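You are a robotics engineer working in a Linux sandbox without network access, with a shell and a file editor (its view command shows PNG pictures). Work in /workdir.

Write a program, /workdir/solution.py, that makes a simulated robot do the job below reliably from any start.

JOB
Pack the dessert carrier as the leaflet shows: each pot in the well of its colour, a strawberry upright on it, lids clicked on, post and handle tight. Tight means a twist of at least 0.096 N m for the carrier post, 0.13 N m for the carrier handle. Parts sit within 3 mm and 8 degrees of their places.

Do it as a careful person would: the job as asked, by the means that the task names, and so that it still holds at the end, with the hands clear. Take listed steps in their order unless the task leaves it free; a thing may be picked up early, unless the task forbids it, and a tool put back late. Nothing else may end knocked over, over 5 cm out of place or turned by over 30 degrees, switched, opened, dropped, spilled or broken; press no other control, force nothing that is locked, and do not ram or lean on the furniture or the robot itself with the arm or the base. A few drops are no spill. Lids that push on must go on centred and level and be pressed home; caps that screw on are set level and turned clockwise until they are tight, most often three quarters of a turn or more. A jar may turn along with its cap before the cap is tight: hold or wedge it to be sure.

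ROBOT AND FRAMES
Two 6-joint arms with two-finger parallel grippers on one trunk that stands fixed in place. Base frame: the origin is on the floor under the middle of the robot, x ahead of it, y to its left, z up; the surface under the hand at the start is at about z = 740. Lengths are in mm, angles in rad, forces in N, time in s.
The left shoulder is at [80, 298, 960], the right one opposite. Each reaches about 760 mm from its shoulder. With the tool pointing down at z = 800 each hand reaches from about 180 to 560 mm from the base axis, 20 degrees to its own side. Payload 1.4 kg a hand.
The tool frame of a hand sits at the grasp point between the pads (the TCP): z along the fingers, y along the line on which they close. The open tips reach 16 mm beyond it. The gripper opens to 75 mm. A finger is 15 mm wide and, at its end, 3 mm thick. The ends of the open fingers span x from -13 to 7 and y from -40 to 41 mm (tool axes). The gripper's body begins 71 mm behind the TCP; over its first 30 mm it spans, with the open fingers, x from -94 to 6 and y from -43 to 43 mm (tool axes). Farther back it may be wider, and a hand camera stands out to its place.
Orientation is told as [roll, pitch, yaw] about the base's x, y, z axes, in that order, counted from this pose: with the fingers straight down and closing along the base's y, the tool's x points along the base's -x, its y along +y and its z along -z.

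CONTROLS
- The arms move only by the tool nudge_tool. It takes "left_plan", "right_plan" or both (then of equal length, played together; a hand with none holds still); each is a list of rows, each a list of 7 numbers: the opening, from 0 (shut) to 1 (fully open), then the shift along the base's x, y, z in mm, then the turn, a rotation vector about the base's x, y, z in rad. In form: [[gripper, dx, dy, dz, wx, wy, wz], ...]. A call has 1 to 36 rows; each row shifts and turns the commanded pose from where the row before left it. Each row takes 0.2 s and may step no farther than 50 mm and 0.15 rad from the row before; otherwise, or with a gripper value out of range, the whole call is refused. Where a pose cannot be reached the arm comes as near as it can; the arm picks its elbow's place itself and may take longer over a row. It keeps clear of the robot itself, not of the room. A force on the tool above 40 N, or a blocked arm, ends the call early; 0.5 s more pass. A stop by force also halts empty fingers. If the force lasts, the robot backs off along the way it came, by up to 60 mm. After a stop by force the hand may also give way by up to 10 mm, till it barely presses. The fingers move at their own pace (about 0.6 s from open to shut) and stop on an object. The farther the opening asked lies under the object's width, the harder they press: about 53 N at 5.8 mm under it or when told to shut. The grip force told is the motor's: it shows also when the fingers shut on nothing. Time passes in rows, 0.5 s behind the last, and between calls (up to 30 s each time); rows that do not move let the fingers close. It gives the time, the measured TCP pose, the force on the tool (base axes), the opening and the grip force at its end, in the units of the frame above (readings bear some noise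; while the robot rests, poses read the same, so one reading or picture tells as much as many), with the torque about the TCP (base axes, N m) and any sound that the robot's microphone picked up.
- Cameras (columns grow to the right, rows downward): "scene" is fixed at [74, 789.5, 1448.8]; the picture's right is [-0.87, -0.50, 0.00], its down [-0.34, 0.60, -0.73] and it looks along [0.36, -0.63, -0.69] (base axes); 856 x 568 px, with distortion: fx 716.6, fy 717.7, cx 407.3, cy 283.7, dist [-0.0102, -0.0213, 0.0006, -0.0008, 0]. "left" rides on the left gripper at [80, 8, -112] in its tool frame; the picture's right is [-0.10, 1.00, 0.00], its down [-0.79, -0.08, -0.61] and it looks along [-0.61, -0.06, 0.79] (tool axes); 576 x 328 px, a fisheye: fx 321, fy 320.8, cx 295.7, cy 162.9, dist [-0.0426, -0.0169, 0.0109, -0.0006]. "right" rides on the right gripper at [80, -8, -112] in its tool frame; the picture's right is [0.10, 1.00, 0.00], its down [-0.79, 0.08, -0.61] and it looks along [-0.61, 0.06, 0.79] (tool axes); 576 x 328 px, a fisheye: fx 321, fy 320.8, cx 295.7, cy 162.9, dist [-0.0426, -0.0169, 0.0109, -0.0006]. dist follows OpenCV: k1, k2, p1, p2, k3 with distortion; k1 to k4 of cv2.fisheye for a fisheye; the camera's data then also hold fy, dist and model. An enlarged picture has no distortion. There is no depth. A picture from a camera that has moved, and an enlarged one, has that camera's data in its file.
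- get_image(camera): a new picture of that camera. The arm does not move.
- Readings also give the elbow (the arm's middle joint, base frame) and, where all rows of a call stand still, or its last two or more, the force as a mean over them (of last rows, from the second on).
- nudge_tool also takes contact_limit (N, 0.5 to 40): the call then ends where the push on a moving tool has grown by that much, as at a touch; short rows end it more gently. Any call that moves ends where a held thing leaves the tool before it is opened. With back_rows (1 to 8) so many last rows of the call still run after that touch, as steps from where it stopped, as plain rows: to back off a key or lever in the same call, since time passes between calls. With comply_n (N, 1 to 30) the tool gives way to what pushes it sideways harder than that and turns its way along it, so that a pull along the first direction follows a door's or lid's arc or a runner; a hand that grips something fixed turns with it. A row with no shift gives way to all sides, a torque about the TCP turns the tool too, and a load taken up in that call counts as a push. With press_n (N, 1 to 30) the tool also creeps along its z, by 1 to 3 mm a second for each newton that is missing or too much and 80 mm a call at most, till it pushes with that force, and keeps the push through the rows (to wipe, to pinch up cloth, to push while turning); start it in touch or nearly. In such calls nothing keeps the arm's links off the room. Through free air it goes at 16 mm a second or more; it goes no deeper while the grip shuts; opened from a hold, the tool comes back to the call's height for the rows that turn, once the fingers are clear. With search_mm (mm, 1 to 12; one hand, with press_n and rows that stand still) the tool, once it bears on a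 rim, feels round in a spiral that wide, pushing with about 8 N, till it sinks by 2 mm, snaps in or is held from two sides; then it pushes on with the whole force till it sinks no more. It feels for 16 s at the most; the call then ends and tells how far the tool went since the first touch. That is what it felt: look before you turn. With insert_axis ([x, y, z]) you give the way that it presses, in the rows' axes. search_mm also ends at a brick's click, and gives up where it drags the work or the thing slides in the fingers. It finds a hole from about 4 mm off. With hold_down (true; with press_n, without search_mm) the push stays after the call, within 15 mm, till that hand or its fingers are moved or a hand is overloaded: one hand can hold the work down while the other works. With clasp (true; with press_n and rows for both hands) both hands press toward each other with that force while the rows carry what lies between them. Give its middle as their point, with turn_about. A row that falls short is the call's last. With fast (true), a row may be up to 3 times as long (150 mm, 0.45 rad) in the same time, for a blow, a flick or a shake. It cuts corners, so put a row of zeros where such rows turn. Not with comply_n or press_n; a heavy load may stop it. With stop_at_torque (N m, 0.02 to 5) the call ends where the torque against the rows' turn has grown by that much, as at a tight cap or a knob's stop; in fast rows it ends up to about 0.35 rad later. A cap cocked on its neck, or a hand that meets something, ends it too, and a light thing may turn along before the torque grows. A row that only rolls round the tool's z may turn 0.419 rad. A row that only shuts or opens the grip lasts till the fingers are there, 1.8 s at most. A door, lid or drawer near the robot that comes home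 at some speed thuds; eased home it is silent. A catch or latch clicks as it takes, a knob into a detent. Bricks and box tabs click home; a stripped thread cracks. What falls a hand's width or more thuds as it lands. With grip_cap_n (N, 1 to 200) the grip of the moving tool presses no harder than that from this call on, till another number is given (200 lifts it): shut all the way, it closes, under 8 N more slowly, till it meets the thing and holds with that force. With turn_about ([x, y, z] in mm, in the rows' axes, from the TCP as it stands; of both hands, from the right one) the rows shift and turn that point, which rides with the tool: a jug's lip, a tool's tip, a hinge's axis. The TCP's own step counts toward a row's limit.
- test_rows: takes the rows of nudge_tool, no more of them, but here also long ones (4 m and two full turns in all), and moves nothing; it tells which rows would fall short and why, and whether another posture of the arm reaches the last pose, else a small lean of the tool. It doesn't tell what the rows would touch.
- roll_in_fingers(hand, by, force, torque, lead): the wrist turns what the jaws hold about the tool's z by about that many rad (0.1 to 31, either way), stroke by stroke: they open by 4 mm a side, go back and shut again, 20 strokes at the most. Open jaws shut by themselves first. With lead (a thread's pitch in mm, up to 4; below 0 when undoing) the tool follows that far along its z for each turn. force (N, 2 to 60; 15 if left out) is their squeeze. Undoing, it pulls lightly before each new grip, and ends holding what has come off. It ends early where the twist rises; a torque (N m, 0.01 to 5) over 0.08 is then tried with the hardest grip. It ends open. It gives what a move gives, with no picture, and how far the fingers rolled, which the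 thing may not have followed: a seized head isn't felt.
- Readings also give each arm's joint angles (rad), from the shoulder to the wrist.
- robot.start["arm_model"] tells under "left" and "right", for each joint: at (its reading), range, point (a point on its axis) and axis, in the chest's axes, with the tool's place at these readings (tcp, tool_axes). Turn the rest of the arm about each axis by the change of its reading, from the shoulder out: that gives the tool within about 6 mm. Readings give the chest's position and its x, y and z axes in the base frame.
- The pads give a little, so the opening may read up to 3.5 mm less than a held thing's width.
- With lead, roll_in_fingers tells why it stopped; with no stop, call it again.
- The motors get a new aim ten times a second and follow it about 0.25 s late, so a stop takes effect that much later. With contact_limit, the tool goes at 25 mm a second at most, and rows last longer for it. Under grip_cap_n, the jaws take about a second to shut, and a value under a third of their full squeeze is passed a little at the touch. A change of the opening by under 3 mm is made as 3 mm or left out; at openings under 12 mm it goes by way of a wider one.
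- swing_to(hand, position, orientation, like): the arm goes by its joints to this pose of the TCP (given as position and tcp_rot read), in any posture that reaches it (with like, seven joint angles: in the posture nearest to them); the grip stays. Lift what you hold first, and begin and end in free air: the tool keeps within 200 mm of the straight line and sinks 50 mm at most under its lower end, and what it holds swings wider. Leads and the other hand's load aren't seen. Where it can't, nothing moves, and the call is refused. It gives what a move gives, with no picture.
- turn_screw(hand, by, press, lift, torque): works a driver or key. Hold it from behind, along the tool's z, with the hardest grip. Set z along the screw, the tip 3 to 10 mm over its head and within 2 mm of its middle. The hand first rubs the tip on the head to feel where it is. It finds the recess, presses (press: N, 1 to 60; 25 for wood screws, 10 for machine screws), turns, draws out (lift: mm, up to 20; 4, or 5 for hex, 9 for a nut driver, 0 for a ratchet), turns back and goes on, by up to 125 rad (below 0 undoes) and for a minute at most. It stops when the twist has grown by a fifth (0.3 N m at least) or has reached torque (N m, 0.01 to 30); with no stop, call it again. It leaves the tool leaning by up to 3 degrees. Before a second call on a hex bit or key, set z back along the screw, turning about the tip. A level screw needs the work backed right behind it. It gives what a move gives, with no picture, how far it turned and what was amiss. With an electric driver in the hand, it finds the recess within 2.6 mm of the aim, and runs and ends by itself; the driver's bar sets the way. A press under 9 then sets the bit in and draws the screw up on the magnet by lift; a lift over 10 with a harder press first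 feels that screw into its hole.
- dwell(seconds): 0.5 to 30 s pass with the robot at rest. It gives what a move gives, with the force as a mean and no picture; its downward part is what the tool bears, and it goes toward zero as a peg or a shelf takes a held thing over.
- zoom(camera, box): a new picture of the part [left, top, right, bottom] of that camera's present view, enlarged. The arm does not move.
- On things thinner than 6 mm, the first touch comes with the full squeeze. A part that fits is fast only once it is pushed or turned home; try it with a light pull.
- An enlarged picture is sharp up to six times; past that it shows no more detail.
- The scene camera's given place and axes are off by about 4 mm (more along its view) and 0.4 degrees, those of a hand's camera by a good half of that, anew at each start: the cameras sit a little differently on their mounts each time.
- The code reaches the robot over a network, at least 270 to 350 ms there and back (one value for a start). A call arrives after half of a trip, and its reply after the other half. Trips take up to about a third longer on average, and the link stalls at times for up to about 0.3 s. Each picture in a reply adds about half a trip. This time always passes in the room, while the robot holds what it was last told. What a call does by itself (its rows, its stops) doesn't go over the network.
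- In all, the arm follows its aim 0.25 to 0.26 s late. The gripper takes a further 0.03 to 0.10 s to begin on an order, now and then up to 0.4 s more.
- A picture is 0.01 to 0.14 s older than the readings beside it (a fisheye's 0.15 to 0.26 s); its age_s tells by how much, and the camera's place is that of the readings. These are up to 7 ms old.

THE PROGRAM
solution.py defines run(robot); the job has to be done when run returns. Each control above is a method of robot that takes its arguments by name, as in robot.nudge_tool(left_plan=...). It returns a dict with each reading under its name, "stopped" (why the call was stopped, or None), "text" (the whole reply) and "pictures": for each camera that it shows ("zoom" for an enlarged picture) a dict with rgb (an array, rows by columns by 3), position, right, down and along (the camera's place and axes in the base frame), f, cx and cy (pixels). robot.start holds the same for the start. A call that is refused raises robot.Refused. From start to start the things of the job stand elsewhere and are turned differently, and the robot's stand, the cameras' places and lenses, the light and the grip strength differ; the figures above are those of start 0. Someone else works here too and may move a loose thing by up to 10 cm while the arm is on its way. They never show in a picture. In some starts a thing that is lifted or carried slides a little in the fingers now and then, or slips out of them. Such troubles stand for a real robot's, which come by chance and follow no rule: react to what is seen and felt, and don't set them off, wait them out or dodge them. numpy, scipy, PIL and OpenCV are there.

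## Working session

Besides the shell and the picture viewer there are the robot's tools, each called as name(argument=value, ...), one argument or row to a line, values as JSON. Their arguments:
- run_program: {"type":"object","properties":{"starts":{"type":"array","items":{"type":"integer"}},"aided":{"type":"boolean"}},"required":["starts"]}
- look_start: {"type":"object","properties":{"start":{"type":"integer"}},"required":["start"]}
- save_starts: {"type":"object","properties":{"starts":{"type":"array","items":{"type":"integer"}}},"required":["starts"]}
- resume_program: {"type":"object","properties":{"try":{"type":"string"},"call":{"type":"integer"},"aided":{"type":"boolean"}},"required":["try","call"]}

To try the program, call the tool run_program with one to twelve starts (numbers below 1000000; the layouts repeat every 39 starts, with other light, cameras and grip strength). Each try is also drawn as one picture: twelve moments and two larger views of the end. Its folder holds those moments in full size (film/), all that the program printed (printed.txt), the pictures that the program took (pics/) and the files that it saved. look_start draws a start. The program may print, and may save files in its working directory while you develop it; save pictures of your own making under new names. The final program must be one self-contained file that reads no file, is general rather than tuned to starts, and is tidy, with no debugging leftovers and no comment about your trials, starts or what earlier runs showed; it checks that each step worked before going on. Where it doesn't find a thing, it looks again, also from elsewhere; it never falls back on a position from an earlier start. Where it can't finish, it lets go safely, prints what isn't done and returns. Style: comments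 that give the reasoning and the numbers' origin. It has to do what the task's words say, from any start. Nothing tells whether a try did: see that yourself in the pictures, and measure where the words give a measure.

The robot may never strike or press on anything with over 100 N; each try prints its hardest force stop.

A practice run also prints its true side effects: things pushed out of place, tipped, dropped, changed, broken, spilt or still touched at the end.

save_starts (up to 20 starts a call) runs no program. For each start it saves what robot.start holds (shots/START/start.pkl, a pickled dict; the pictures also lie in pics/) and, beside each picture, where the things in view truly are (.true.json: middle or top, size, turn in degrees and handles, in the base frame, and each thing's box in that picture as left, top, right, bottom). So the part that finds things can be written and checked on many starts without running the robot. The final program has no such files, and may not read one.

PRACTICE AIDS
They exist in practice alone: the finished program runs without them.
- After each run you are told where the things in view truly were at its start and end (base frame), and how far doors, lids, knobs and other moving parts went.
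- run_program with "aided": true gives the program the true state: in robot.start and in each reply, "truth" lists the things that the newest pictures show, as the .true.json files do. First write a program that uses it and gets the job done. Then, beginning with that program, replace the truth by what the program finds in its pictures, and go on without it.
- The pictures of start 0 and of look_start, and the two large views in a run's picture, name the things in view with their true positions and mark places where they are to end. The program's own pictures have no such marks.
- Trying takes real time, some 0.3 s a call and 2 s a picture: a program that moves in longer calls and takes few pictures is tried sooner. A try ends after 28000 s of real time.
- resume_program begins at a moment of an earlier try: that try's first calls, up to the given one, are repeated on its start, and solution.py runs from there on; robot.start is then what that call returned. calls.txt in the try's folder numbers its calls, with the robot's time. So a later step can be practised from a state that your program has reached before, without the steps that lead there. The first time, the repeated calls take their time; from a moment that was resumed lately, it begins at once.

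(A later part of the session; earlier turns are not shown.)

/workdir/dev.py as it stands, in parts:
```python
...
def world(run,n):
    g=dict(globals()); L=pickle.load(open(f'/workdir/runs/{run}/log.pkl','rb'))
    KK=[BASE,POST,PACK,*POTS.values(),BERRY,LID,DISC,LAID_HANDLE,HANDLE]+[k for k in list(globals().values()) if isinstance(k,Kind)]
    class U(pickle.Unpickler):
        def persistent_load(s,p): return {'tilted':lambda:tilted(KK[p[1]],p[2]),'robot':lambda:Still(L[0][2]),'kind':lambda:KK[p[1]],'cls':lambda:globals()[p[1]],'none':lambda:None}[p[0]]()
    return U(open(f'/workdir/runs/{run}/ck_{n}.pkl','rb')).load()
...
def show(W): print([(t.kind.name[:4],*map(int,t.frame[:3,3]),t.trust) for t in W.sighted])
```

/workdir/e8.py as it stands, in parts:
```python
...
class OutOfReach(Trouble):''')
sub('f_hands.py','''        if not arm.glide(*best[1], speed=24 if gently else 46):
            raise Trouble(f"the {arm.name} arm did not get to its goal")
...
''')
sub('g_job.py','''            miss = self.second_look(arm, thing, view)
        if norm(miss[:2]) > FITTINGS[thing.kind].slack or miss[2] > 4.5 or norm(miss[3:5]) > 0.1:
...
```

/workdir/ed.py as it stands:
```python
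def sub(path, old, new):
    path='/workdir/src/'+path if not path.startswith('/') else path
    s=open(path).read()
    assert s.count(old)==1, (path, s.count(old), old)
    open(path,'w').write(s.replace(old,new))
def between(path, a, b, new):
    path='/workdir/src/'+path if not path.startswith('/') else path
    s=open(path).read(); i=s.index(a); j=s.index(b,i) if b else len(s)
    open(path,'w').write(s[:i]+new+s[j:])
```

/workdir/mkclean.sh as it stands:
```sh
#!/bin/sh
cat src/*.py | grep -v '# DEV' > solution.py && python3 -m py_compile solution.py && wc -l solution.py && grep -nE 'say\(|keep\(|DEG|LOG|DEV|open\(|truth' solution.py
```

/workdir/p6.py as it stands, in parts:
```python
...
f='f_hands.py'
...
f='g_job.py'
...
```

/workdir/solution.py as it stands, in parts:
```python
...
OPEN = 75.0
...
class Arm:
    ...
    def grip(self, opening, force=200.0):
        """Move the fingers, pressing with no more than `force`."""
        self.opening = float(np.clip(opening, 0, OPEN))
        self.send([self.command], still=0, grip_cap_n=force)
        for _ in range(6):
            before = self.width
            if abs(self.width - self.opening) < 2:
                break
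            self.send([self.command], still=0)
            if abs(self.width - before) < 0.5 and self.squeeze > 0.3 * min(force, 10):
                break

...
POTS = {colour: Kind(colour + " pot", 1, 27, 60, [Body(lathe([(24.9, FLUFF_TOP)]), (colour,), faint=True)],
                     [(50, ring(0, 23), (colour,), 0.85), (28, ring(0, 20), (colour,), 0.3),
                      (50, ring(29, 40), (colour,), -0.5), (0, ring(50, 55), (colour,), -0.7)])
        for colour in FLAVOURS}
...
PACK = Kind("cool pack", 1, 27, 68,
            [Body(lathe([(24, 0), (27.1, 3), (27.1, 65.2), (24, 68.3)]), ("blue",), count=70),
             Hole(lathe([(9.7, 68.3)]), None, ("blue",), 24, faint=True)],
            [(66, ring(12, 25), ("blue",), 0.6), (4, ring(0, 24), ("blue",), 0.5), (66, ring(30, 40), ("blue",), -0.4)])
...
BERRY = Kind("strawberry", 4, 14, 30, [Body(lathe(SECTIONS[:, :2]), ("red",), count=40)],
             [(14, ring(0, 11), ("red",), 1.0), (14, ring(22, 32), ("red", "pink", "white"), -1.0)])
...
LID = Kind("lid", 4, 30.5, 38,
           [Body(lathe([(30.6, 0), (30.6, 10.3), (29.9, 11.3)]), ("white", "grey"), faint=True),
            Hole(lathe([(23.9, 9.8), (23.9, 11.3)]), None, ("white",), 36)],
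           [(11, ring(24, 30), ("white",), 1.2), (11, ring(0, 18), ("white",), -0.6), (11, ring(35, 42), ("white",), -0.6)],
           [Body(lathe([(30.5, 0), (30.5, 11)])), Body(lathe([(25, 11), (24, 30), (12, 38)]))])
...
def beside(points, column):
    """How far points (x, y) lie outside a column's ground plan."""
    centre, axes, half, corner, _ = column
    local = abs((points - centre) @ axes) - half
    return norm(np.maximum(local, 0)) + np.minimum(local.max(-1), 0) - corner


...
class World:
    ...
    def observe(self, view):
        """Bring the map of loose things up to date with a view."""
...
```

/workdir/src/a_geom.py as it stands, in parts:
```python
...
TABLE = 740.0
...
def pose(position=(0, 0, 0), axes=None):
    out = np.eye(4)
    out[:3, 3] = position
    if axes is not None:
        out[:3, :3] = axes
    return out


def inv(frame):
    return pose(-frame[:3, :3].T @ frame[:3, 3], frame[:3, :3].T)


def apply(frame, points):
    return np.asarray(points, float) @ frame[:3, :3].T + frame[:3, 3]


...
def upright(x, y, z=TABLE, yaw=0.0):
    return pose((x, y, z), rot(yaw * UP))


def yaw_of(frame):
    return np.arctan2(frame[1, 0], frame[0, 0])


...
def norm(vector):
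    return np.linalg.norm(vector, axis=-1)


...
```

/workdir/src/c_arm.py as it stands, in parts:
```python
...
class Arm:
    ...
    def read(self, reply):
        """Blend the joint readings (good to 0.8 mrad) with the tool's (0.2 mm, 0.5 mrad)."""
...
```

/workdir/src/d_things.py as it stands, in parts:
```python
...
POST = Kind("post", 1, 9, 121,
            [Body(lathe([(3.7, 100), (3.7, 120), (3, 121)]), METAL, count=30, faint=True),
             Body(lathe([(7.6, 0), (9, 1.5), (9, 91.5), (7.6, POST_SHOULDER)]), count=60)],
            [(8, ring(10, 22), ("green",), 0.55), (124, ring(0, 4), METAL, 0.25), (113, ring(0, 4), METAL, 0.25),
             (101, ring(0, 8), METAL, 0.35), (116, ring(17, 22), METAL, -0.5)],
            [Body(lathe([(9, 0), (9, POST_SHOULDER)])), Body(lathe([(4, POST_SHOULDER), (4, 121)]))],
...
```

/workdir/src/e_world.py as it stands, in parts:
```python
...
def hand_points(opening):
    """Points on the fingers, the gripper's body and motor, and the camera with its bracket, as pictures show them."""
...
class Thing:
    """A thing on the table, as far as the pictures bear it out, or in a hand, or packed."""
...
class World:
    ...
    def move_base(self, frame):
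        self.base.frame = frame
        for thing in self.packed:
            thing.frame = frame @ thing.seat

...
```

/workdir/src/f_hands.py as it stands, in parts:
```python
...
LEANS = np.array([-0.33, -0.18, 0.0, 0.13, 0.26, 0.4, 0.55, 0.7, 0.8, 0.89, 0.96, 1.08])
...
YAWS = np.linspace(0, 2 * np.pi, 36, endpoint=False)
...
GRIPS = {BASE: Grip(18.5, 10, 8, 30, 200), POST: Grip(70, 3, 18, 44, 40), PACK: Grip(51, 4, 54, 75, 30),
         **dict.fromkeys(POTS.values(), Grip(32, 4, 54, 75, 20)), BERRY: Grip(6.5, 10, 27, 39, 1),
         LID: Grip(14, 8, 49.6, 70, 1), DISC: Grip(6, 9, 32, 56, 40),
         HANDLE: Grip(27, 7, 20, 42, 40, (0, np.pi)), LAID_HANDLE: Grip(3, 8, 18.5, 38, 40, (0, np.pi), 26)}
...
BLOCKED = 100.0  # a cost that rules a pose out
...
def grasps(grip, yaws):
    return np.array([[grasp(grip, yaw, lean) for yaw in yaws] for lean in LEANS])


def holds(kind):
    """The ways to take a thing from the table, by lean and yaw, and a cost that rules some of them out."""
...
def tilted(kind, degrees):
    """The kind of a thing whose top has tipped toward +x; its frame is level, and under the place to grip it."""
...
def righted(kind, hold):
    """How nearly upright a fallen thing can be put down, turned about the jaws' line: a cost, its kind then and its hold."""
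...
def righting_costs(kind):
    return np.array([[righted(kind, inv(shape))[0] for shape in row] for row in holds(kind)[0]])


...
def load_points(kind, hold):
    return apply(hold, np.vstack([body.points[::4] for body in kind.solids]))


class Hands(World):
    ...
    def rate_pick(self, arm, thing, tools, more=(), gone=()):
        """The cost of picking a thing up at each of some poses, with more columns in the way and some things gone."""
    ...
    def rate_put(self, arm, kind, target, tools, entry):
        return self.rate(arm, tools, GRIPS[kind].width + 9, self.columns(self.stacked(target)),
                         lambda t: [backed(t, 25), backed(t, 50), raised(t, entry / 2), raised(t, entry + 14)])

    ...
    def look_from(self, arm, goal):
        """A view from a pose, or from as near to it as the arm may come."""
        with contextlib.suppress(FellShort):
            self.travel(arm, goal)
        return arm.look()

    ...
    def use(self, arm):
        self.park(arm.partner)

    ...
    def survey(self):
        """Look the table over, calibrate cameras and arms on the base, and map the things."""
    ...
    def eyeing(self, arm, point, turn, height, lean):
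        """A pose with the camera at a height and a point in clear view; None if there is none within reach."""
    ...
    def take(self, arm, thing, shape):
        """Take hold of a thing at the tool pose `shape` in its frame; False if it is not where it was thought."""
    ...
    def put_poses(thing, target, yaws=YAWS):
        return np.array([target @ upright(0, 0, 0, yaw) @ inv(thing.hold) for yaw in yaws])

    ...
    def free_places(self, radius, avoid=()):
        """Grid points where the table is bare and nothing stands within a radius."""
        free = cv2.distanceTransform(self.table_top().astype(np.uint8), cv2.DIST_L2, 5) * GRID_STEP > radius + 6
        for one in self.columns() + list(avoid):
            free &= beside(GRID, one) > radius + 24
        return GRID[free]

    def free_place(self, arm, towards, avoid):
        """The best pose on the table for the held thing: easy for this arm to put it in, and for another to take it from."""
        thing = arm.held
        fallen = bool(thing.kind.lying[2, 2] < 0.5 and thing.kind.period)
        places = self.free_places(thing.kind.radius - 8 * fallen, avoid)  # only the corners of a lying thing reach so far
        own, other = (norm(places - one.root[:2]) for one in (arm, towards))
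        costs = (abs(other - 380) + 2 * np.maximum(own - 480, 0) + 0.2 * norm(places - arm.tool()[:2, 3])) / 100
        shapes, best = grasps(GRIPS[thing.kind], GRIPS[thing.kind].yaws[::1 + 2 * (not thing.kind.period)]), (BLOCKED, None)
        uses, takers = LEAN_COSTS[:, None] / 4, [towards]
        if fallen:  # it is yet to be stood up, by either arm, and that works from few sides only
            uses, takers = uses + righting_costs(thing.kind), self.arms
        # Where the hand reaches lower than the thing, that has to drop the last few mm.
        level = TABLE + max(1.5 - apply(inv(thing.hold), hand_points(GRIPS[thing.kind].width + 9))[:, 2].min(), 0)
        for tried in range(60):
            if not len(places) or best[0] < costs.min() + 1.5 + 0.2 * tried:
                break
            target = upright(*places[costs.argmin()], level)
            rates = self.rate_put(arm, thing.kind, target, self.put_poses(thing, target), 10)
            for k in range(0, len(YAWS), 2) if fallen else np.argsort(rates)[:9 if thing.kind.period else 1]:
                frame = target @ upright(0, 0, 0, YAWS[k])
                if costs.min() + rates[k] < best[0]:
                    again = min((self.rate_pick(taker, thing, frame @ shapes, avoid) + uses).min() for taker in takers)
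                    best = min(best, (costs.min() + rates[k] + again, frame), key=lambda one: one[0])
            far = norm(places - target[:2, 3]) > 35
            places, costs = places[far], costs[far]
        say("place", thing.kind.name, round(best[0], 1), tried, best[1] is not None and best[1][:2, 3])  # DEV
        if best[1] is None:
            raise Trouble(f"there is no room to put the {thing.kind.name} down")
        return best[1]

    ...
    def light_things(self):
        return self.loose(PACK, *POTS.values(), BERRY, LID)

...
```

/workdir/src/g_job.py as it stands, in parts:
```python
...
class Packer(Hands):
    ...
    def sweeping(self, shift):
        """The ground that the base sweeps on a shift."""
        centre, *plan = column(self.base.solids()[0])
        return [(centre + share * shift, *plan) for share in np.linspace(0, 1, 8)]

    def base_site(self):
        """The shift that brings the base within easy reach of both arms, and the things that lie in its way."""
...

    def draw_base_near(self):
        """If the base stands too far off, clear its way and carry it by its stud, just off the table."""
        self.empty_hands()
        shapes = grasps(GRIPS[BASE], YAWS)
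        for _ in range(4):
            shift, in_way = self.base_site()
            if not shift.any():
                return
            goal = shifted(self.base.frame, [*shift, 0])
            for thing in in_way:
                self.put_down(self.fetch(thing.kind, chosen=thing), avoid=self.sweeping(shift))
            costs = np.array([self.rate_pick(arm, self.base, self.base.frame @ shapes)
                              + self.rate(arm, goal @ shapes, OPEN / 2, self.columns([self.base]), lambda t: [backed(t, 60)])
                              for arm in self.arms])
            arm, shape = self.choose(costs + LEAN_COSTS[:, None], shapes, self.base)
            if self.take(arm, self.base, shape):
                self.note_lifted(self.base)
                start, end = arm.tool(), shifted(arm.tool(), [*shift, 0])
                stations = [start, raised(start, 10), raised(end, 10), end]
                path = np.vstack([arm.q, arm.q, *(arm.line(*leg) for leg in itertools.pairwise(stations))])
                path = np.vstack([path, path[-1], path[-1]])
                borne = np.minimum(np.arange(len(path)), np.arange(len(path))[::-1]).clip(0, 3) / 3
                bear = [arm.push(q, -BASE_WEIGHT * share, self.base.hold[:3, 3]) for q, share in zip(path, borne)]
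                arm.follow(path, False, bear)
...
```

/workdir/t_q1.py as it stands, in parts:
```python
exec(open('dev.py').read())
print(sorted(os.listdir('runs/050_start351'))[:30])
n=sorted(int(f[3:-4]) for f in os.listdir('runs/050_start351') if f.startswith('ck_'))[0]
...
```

```bash
cd /workdir; cat > t_q2.py <<'E'
exec(open('dev.py').read())
import time
W=world('050_start351',48); W.sighted=[]; W.move_base(upright(2000,0))
arm=W.arms[1]; kind=tilted(POST,90); shapes=holds(kind)[0]
for i in (8,9,11):
    cost,k2,hold=righted(kind,inv(shapes[i,1])); t=Thing(k2,pose(),0); t.hold=hold; arm.held=t
    sh=grasps(GRIPS[k2],GRIPS[k2].yaws)
    print(LEANS[i], GRIPS[k2][:5], len(GRIPS[k2].yaws), k2.period, k2.radius, apply(inv(hold), hand_points(27))[:,2].min())
    for x in range(700,270,-60):
        row=''
        for y in range(200,-640,-60):
            target=upright(x,y); r=W.rate_put(arm,k2,target,W.put_poses(t,target),10)
            if r.min()>=BLOCKED: row+='    . '; continue
            fr=target@upright(0,0,0,YAWS[r.argmin()]); a=W.rate_pick(arm,t,fr@sh).min()
            row+=f'{min(r.min(),99):3.0f}/{min(a,99):<2.0f}'
        print(x,row)
E
timeout 100 python3 t_q2.py; grep -n "def table_top" -A14 src/e_world.py; grep -n "def stacked" -A8 src/e_world.py
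```

```text
0.8 (np.float64(38.5), 8, 18, 34, 40) 2 6.283185307179586 9.000000000000002 21.02610246549728
700     .     .     .     .     .     .     .     .     .     .     .     .     .     . 
640     .     .     .     .     .     .     .   2/3   2/99  4/99  2/99    .     .     . 
580     .     .     .  13/99  2/99  1/2   0/1   0/99  0/0   0/99  0/99  0/1   1/8   2/99
520     .     .   4/99  1/99  0/99  0/99  0/0   0/0   0/0   0/0   0/0   0/1   0/0   0/1 
460     .   2/99  0/99  0/99  0/1   0/0   0/0   0/0   0/0   0/0   0/0   0/0   0/0   0/0 
400     .   1/2   0/99  0/0   0/0   0/0   0/0   0/0   0/0   0/0   0/0   0/0   0/0   0/0 
340   1/99  0/99  0/0   0/0   0/0   0/0   0/0   0/0   0/0   0/0   0/0   0/0   0/0   0/0 
280   1/1   0/2   0/0   0/0   0/0   0/0   0/0   0/0   0/0   0/0   0/0   0/0   0/0   0/0 
0.89 (np.float64(38.5), 8, 18, 34, 40) 2 6.283185307179586 9.000000000000002 31.01719477890718
700     .     .     .     .     .     .     .     .     .     .     .     .     .     . 
640     .     .     .     .     .     .     .   2/3   2/99  2/2   3/99    .     .     . 
580     .     .     .     .   2/99  1/2   1/1   0/99  0/0   0/99  0/99  0/1   1/8   2/99
520     .     .   7/99  1/99  0/99  0/99  0/0   0/0   0/0   0/0   0/0   0/1   0/0   0/1 
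460     .   3/99  1/99  0/99  0/1   0/0   0/0   0/0   0/0   0/0   0/0   0/0   0/0   0/0 
400     .   1/2   0/99  0/0   0/0   0/0   0/0   0/0   0/0   0/0   0/0   0/0   0/0   0/0 
340   1/99  0/99  0/0   0/0   0/0   0/0   0/0   0/0   0/0   0/0   0/0   0/0   0/0   0/0 
280   1/1   0/2   0/0   0/0   0/0   0/0   0/0   0/0   0/0   0/0   0/0   0/0   0/0   0/0 
1.08 (np.float64(38.5), 8, 18, 34, 40) 2 6.283185307179586 9.000000000000002 37.09815768343921
700     .     .     .     .     .     .     .     .     .     .     .     .     .     . 
640     .     .     .     .     .     .     .   6/3   3/99  2/2     .     .     .     . 
580     .     .     .     .   3/99  1/2   1/1   0/99  0/0   0/99  0/99  1/1   1/8   8/99
520     .     .     .   2/99  0/0   0/99  0/0   0/0   0/0   0/0   0/0   0/0   0/0   0/1 
460     .     .   1/2   0/99  0/0   0/0   0/0   0/0   0/0   0/0   0/0   0/0   0/0   0/0 
400     .   1/2   0/1   0/0   0/0   0/0   0/0   0/0   0/0   0/0   0/0   0/0   0/0   0/0 
340   2/99  0/99  0/0   0/0   0/0   0/0   0/0   0/0   0/0   0/0   0/0   0/0   0/0   0/0 
280   1/1   0/2   0/1   0/0   0/1   0/2   0/99  0/0   0/0   0/0   0/0   0/0   0/0   0/0 
219:    def table_top(self):
220-        """The bare table on the grid, without stray patches of its colour."""
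221-        _, labels, stats, _ = cv2.connectedComponentsWithStats((self.bare > 0.5).astype(np.uint8))
222-        return (labels > 0) & (stats[labels, cv2.CC_STAT_AREA] > 0.1 * (labels > 0).sum())
223-
224-    def workspace(self, margin):
225-        """The part of the grid where the things of the job can be: within the table's outline, and not too far off."""
226-        on_table = within(GRID[self.table_top()].astype(np.float32), GRID.reshape(-1, 2), margin).reshape(GRID.shape[:2])
227-        return on_table & (np.min([norm(GRID - arm.root[:2]) for arm in self.arms], 0) < FARTHEST)
228-
229-    def map_scenery(self):
230-        """Great patches at the back where no table shows are the leaflet and the like: note how far away they are."""
231-        top = self.table_top()
232-        unknown = ~top & np.maximum.accumulate(top)
233-        for one in self.columns():
132:    def stacked(self, frame):
133-        """What is packed in the same well as a place: it lies between the fingers, and is no obstacle."""
134-        return [thing for thing in self.packed if norm(thing.seat[:2, 3]) > 20 > norm((thing.frame - frame)[:2, 3])]
135-
136-    def columns(self, without=()):
137-        feet = [Body(lathe([(50, -100), (50, 40)], arm.root)) for arm in self.arms]
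138-        return [column(body) for body in self.solids(without) + self.board() + placed([SLAB], pose((3, 0, 0))) + feet]
139-
140-    def clearance(self, arm, q, points, columns, enough=30.0):
```

```bash
cd /workdir; cat > t_q3.py <<'E'
exec(open('dev.py').read())
import time
N=sorted(int(f[3:-4]) for f in os.listdir('runs/049_start349') if f.startswith('ck_')); print(N)
W=world('049_start349',N[1]); W.sighted=[t for t in W.sighted if t.kind is not POST]; show(W); print(W.base.frame[:2,3])
arm=W.arms[1]; kind=tilted(POST,90); shapes=holds(kind)[0]
for i in (8,9,11):
    cost,k2,hold=righted(kind,inv(shapes[i,1])); t=Thing(k2,pose(),0); t.hold=hold; arm.held=t; t0=time.time()
    try: r=W.free_place(arm,arm,())[:2,3]
    except Trouble as e: r=e
    print(LEANS[i],r,round(time.time()-t0,1))
    if i!=8: continue
    P=W.free_places(9); print(len(P)); sh=grasps(GRIPS[k2],GRIPS[k2].yaws); sh2=grasps(GRIPS[POST],YAWS[::3])
    while len(P):
        p=P[norm(P-arm.root[:2]).argmin()]; P=P[norm(P-p)>35]
        if norm(p-arm.root[:2])>600: break
        target=upright(*p); r=W.rate_put(arm,k2,target,W.put_poses(t,target),10)
        if r.min()<BLOCKED:
            fr=target@upright(0,0,0,YAWS[r.argmin()])
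            print(p,round(r.min(),1),(r<BLOCKED).sum(),W.rate_pick(arm,t,fr@sh).min().round(1),W.rate_pick(arm,t,fr@sh2).min().round(1))
E
timeout 100 python3 t_q3.py
```

```text
[48, 63, 86, 206, 228, 260, 279, 299, 320, 360, 396, 429, 470, 498, 531, 625, 669, 693, 749, 1025, 1026]
[('cool', 603, 348, 740, 2.5), ('pink', 454, 197, 739, 2.5), ('brow', 540, 243, 739, 2.5), ('stra', 427, 312, 740, 2.5), ('stra', 334, 520, 740, 2.5), ('stra', 479, 350, 740, 2.5), ('purp', 473, 548, 739, 2.5), ('yell', 474, 424, 739, 2.5), ('lid', 305, -9, 740, 2.5), ('keep', 594, -174, 740, 2.5), ('stra', 316, 63, 740, 2.5), ('lid', 345, -150, 739, 2.5), ('lid', 435, -140, 740, 2.5), ('lid', 620, -343, 740, 2.5), ('hand', 458, -455, 739, 2.0)]
[447.25  47.21]
0.8 [ 388. -492.] 0.2
26190
[ 264. -300.] 0.1 15 0.2 0.0
[ 264. -336.] 0.1 15 0.2 0.1
[ 264. -264.] 0.1 10 0.2 0.0
[ 264. -372.] 0.1 15 0.2 0.1
[ 264. -228.] 0.1 9 0.2 0.1
[ 264. -408.] 0.1 13 0.2 0.1
[ 264. -192.] 0.1 11 0.9 0.0
[ 296. -248.] 0.1 12 0.3 0.0
[ 264. -444.] 0.1 16 0.2 0.1
[ 264. -156.] 0.1 8 0.9 0.0
[ 296. -388.] 0.1 16 0.3 0.1
[ 296. -212.] 0.1 13 0.2 0.1
[ 296. -424.] 0.1 13 0.3 0.0
[ 264. -480.] 0.1 17 0.3 0.0
[ 264. -120.] 0.3 5 0.1 0.0
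[ 328. -232.] 0.1 11 0.3 0.1
[ 332. -384.] 0.1 15 0.3 0.1
[ 296. -460.] 0.1 15 0.2 0.1
[ 264. -516.] 0.1 15 0.2 0.1
[264. -84.] 1.5 2 0.1 0.1
[ 332. -420.] 0.1 14 0.2 0.0
[ 296. -496.] 0.1 14 0.2 0.1
[ 296. -104.] 2.4 5 0.2 0.1
[ 364. -240.] 0.1 8 0.2 0.1
[ 332. -456.] 0.1 13 0.2 0.0
[ 368. -384.] 0.2 13 0.3 0.0
[ 264. -552.] 0.1 13 0.2 0.0
[ 368. -420.] 0.2 10 0.2 0.0
[ 296. -532.] 0.1 13 0.3 0.0
[ 332. -492.] 0.2 11 0.3 0.0
[ 380. -208.] 0.2 13 0.2 0.2
[328. -88.] 2.5 3 0.1 0.2
[ 368. -456.] 0.2 11 0.2 0.0
[ 400. -240.] 0.2 6 0.2 0.2
[ 404. -384.] 0.2 12 0.3 0.0
[ 332. -528.] 0.2 12 0.2 0.0
[ 296. -568.] 0.2 12 0.2 0.0
[ 368. -492.] 0.2 11 0.3 0.0
[ 416. -208.] 0.3 6 0.2 0.2
[364. -88.] 3.9 2 0.2 0.2
[ 404. -456.] 0.2 10 0.3 0.0
[ 332. -564.] 0.2 10 0.3 0.0
[ 436. -240.] 0.2 5 0.2 0.1
[ 368. -528.] 0.2 7 0.2 0.0
[ 440. -384.] 0.2 9 0.2 0.0
[ 404. -492.] 0.2 9 0.3 0.0
[264.  40.] 2.8 3 2.4 0.2
[ 452. -208.] 0.4 5 0.2 0.2
[400. -84.] 2.6 4 0.2 0.2
[ 368. -564.] 0.3 8 0.2 0.0
[ 404. -528.] 0.2 7 0.2 0.0
[ 472. -240.] 0.2 5 0.2 0.1
[ 476. -384.] 0.3 8 0.3 0.0
[ 440. -500.] 0.3 8 0.3 0.0
[ 404. -564.] 0.3 4 0.4 0.0
[ 440. -536.] 0.3 3 0.3 0.0
[ 508. -400.] 0.4 6 0.5 0.0
[468. -84.] 3.0 3 0.4 0.5
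[ 472. -520.] 0.3 6 0.6 0.0
[ 440. -572.] 0.3 4 0.4 0.0
[ 496. -112.] 0.3 5 1.0 0.1
[ 536. -372.] 0.4 3 0.3 0.0
[ 524. -432.] 0.3 6 1.9 0.0
[ 472. -556.] 0.4 3 0.4 0.0
[ 548. -300.] 0.4 6 0.3 0.0
[ 548. -336.] 0.3 3 0.4 0.0
[ 520. -468.] 0.4 6 0.3 0.0
[ 508. -508.] 0.3 6 0.4 0.0
[ 552. -404.] 1.8 4 0.8 0.0
[520. -84.] 0.5 5 100.0 0.0
[ 508. -544.] 0.4 4 0.5 0.0
[ 488. -588.] 0.4 3 0.6 0.0
[ 556. -448.] 0.5 4 0.7 0.0
[ 544. -496.] 0.4 4 0.7 0.0
[264. 184.] 4.0 1 100.0 100.0
[ 544. -532.] 0.5 2 0.3 0.0
[ 588. -400.] 1.4 4 100.0 0.0
[ 524. -576.] 0.8 4 100.0 0.0
[ 576. -480.] 1.3 2 100.0 0.0
[ 592. -436.] 0.7 2 3.7 0.0
[264. 220.] 1.6 1 4.8 100.0
[ 576. -516.] 0.9 3 100.0 0.0
[ 560. -564.] 0.8 3 100.0 0.0
[572. -60.] 6.8 1 100.0 0.0
[300. 216.] 6.9 1 100.0 100.0
[372. 180.] 2.0 2 100.0 100.0
[ 624. -408.] 1.2 2 100.0 0.0
[ 640. -280.] 4.2 2 100.0 0.8
[576. -24.] 8.9 1 100.0 1.5
[ 612. -504.] 3.5 1 100.0 1.0
[264. 256.] 6.3 1 100.0 100.0
0.89 [ 388. -492.] 0.2
1.08 [ 388. -492.] 0.2
```

```bash
cd /workdir; cp solution.py sol_053.py; cp -r src src_bak53; grep -n "^import\|^from" src/a_geom.py; cat > e_q.py <<'E'
exec(open('ed.py').read())
sub('f_hands.py', """        places = self.free_places(thing.kind.radius - 8 * fallen, avoid)  # only the corners of a lying thing reach so far
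""", """        # A lying thing is long rather than round: it needs room about its middle, and else only under its outline.
        places = self.free_places(min(thing.kind.radius - 8, 24) if fallen else thing.kind.radius, avoid)
        ground, outline = cKDTree(self.free_places(0, avoid)), load_points(thing.kind, pose())
""")
sub('f_hands.py', """                if costs.min() + rates[k] < best[0]:
                    again = min((self.rate_pick(taker, thing, frame @ shapes, avoid) + uses).min() for taker in takers)
                    best = min(best, (costs.min() + rates[k] + again, frame), key=lambda one: one[0])
""", """                if costs.min() + rates[k] < best[0] and (not fallen or ground.query(apply(frame, outline)[:, :2])[0].max() < 6):
                    again = min((self.rate_pick(taker, thing, frame @ shapes, avoid) + uses).min() for taker in takers)
                    # A place where it can't be taken up again is still better than none.
                    best = min(best, (costs.min() + rates[k] + min(again, BLOCKED / 2), frame), key=lambda one: one[0])
""")
sub('g_job.py', """    def draw_base_near(self):
""", """    def way_is_clear(self, arm, shift):
        \"\"\"Look at the base's way just before it is carried: something may have been put there since the survey.\"\"\"
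        plates = self.sweeping(shift)
        self.use(arm)
        arm.opening = OPEN
        goal = self.eyeing(arm, np.r_[plates[-1][0] + 60 * shift / norm(shift), TABLE], 0, 1040, 0.1)
        if goal is not None:
            self.observe(self.look_from(arm, goal))
        for thing in self.light_things():
            apart = [beside(thing.frame[None, :2, 3], plate)[0] for plate in plates]
            if min(apart) < min(thing.kind.radius + 4, apart[0] - 4):
                return False
        return True

    def draw_base_near(self):
""")
sub('g_job.py', """        for _ in range(4):
            shift, in_way = self.base_site()""", """        for _ in range(6):
            shift, in_way = self.base_site()""")
sub('g_job.py', "            if self.take(arm, self.base, shape):", "            if self.way_is_clear(arm, shift) and self.take(arm, self.base, shape):")
E
python3 e_q.py; grep -q cKDTree src/a_geom.py || sed -i '0,/^from scipy.*/s//&\nfrom scipy.spatial import cKDTree/' src/a_geom.py;  grep -n "^import\|^from" src/a_geom.py
cat > t_q4.py <<'E'
exec(open('dev.py').read())
import time
W=world('049_start349',63); W.sighted=[t for t in W.sighted if t.kind is not POST]
W.sighted.append(Thing(LID,upright(392,-482),2)); W.sighted[-1].trust=3
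arm=W.arms[1]
for kd,deg in ((POST,90),(POTS['pink'],90),(PACK,90),(BERRY,105)):
    kind=tilted(kd,deg); shapes=holds(kind)[0]
    for i,j in ((4,1),(5,0),(9,1)):
        cost,k2,hold=righted(kind,inv(shapes[i,j])); t=Thing(k2,pose(),0); t.hold=hold; arm.held=t; t0=time.time()
        try:
            f=W.free_place(arm,arm,()); r=f[:2,3],round(np.degrees(yaw_of(f))), min((W.rate_pick(a,t,f@holds(k2)[0])+(righting_costs(k2) if cost>=20 else 0)).min() for a in W.arms).round(1)
        except Trouble as e: r=e
        print(kd.name,LEANS[i],j,round(cost),round(k2.radius),len(W.free_places(k2.radius-8)),r,round(time.time()-t0,1))
arm.held=None
W=world('049_start349',48); shift,way=W.base_site(); print(shift,[t.kind.name for t in way])
plates=W.sweeping(shift)
for a in W.arms:
    a.opening=OPEN; g=W.eyeing(a, np.r_[plates[-1][0] + 60 * shift / norm(shift), TABLE], 0, 1040, 0.1); print(a.name, g is not None and g[:3,3])
W.use=lambda a:None; W.look_from=lambda a,g:None; W.observe=lambda v:None
print(W.way_is_clear(W.arms[1],shift)); W.sighted=[t for t in W.sighted if t not in way]; print(W.way_is_clear(W.arms[1],shift))
E
timeout 100 python3 t_q4.py
```

```text
8:import contextlib
9:import functools
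10:import itertools
11:from typing import NamedTuple
13:import cv2
14:import numpy as np
15:from scipy.ndimage import gaussian_filter1d, map_coordinates
16:from scipy.optimize import least_squares
17:from scipy.spatial.transform import Rotation
8:import contextlib
9:import functools
10:import itertools
11:from typing import NamedTuple
13:import cv2
14:import numpy as np
15:from scipy.ndimage import gaussian_filter1d, map_coordinates
16:from scipy.spatial import cKDTree
17:from scipy.optimize import least_squares
18:from scipy.spatial.transform import Rotation
post 0.26 1 20 74 5262 (array([ 316., -532.]), 100, np.float64(2.0)) 1.0
post 0.4 0 20 74 5262 (array([ 348., -548.]), -40, np.float64(21.5)) 2.5
post 0.89 1 0 9 31212 (array([ 348., -548.]), 50, np.float64(0.2)) 0.6
pink pot 0.26 1 20 43 12886 (array([ 348., -548.]), 140, np.float64(2.2)) 0.7
pink pot 0.4 0 20 43 12886 (array([ 316., -532.]), 20, np.float64(0.8)) 0.8
pink pot 0.89 1 0 27 19804 (array([ 344., -552.]), 50, np.float64(0.3)) 0.6
cool pack 0.26 1 20 43 12923 (array([ 348., -548.]), 140, np.float64(2.2)) 0.7
cool pack 0.4 0 20 43 12923 (array([ 348., -548.]), 140, np.float64(2.2)) 0.7
cool pack 0.89 1 0 27 20060 (array([ 344., -552.]), 50, np.float64(0.3)) 0.6
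strawberry 0.26 1 22 18 25960 (array([ 320., -576.]), -160, np.float64(5.2)) 6.0
strawberry 0.4 0 20 18 25960 (array([ 332., -440.]), 60, np.float64(4.9)) 5.9
strawberry 0.89 1 22 18 25960 (array([ 456., -552.]), -140, np.float64(5.1)) 8.0
[-96.  12.] ['strawberry', 'lid']
left [269.54  78.76 933.83]
right [271.42  14.13 938.36]
False
True
```

```bash
cd /workdir; sed -i '/^from scipy.spatial import cKDTree/d' src/a_geom.py; sed -i 's/^from scipy.spatial.transform import Rotation/from scipy.spatial import cKDTree\n&/' src/a_geom.py; cat > t_q5.py <<'E'
exec(open('dev.py').read().replace('src/','src_bak53/'))
W=world('049_start349',63); W.sighted=[t for t in W.sighted if t.kind is not POST]
W.sighted.append(Thing(LID,upright(392,-482),2)); W.sighted[-1].trust=3
arm=W.arms[1]; kind=tilted(POST,90); shapes=holds(kind)[0]; print(hasattr(W,'way_is_clear'))
P=W.free_places(66); print(np.sort(norm(P-arm.root[:2]))[:5])
for i,j in ((4,1),(6,0)):
    cost,k2,hold=righted(kind,inv(shapes[i,j])); t=Thing(k2,pose(),0); t.hold=hold; arm.held=t
    try: r=W.free_place(arm,arm,())[:2,3]
    except Trouble as e: r=e
    print(r)
E
timeout 40 python3 t_q5.py; ./mkclean.sh; python3 -c "import solution; print(len(open('solution.py').readlines()))"; python3 -m pyflakes solution.py 2>&1 | head; diff sol_053.py solution.py
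```

```text
False
[541.36 542.38 543.43 544.06 544.5 ]
there is no room to put the post down
[ 584. -436.]
2578 solution.py
2578
python3.13: No module named pyflakes
16a17
> from scipy.spatial import cKDTree
1992c1993,1995
<         places = self.free_places(thing.kind.radius - 8 * fallen, avoid)  # only the corners of a lying thing reach so far
---
>         # A lying thing is long rather than round: it needs room about its middle, and else only under its outline.
>         places = self.free_places(min(thing.kind.radius - 8, 24) if fallen else thing.kind.radius, avoid)
>         ground, outline = cKDTree(self.free_places(0, avoid)), load_points(thing.kind, pose())
2008c2011
<                 if costs.min() + rates[k] < best[0]:
---
>                 if costs.min() + rates[k] < best[0] and (not fallen or ground.query(apply(frame, outline)[:, :2])[0].max() < 6):
2010c2013,2014
<                     best = min(best, (costs.min() + rates[k] + again, frame), key=lambda one: one[0])
---
>                     # A place where it can't be taken up again is still better than none.
>                     best = min(best, (costs.min() + rates[k] + min(again, BLOCKED / 2), frame), key=lambda one: one[0])
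2185a2190,2203
>     def way_is_clear(self, arm, shift):
>         """Look at the base's way just before it is carried: something may have been put there since the survey."""
>         plates = self.sweeping(shift)
>         self.use(arm)
>         arm.opening = OPEN
>         goal = self.eyeing(arm, np.r_[plates[-1][0] + 60 * shift / norm(shift), TABLE], 0, 1040, 0.1)
>         if goal is not None:
>             self.observe(self.look_from(arm, goal))
>         for thing in self.light_things():
>             apart = [beside(thing.frame[None, :2, 3], plate)[0] for plate in plates]
>             if min(apart) < min(thing.kind.radius + 4, apart[0] - 4):
>                 return False
>         return True
> 
2190c2208
<         for _ in range(4):
---
>         for _ in range(6):
2201c2219
<             if self.take(arm, self.base, shape):
---
>             if self.way_is_clear(arm, shift) and self.take(arm, self.base, shape):
```

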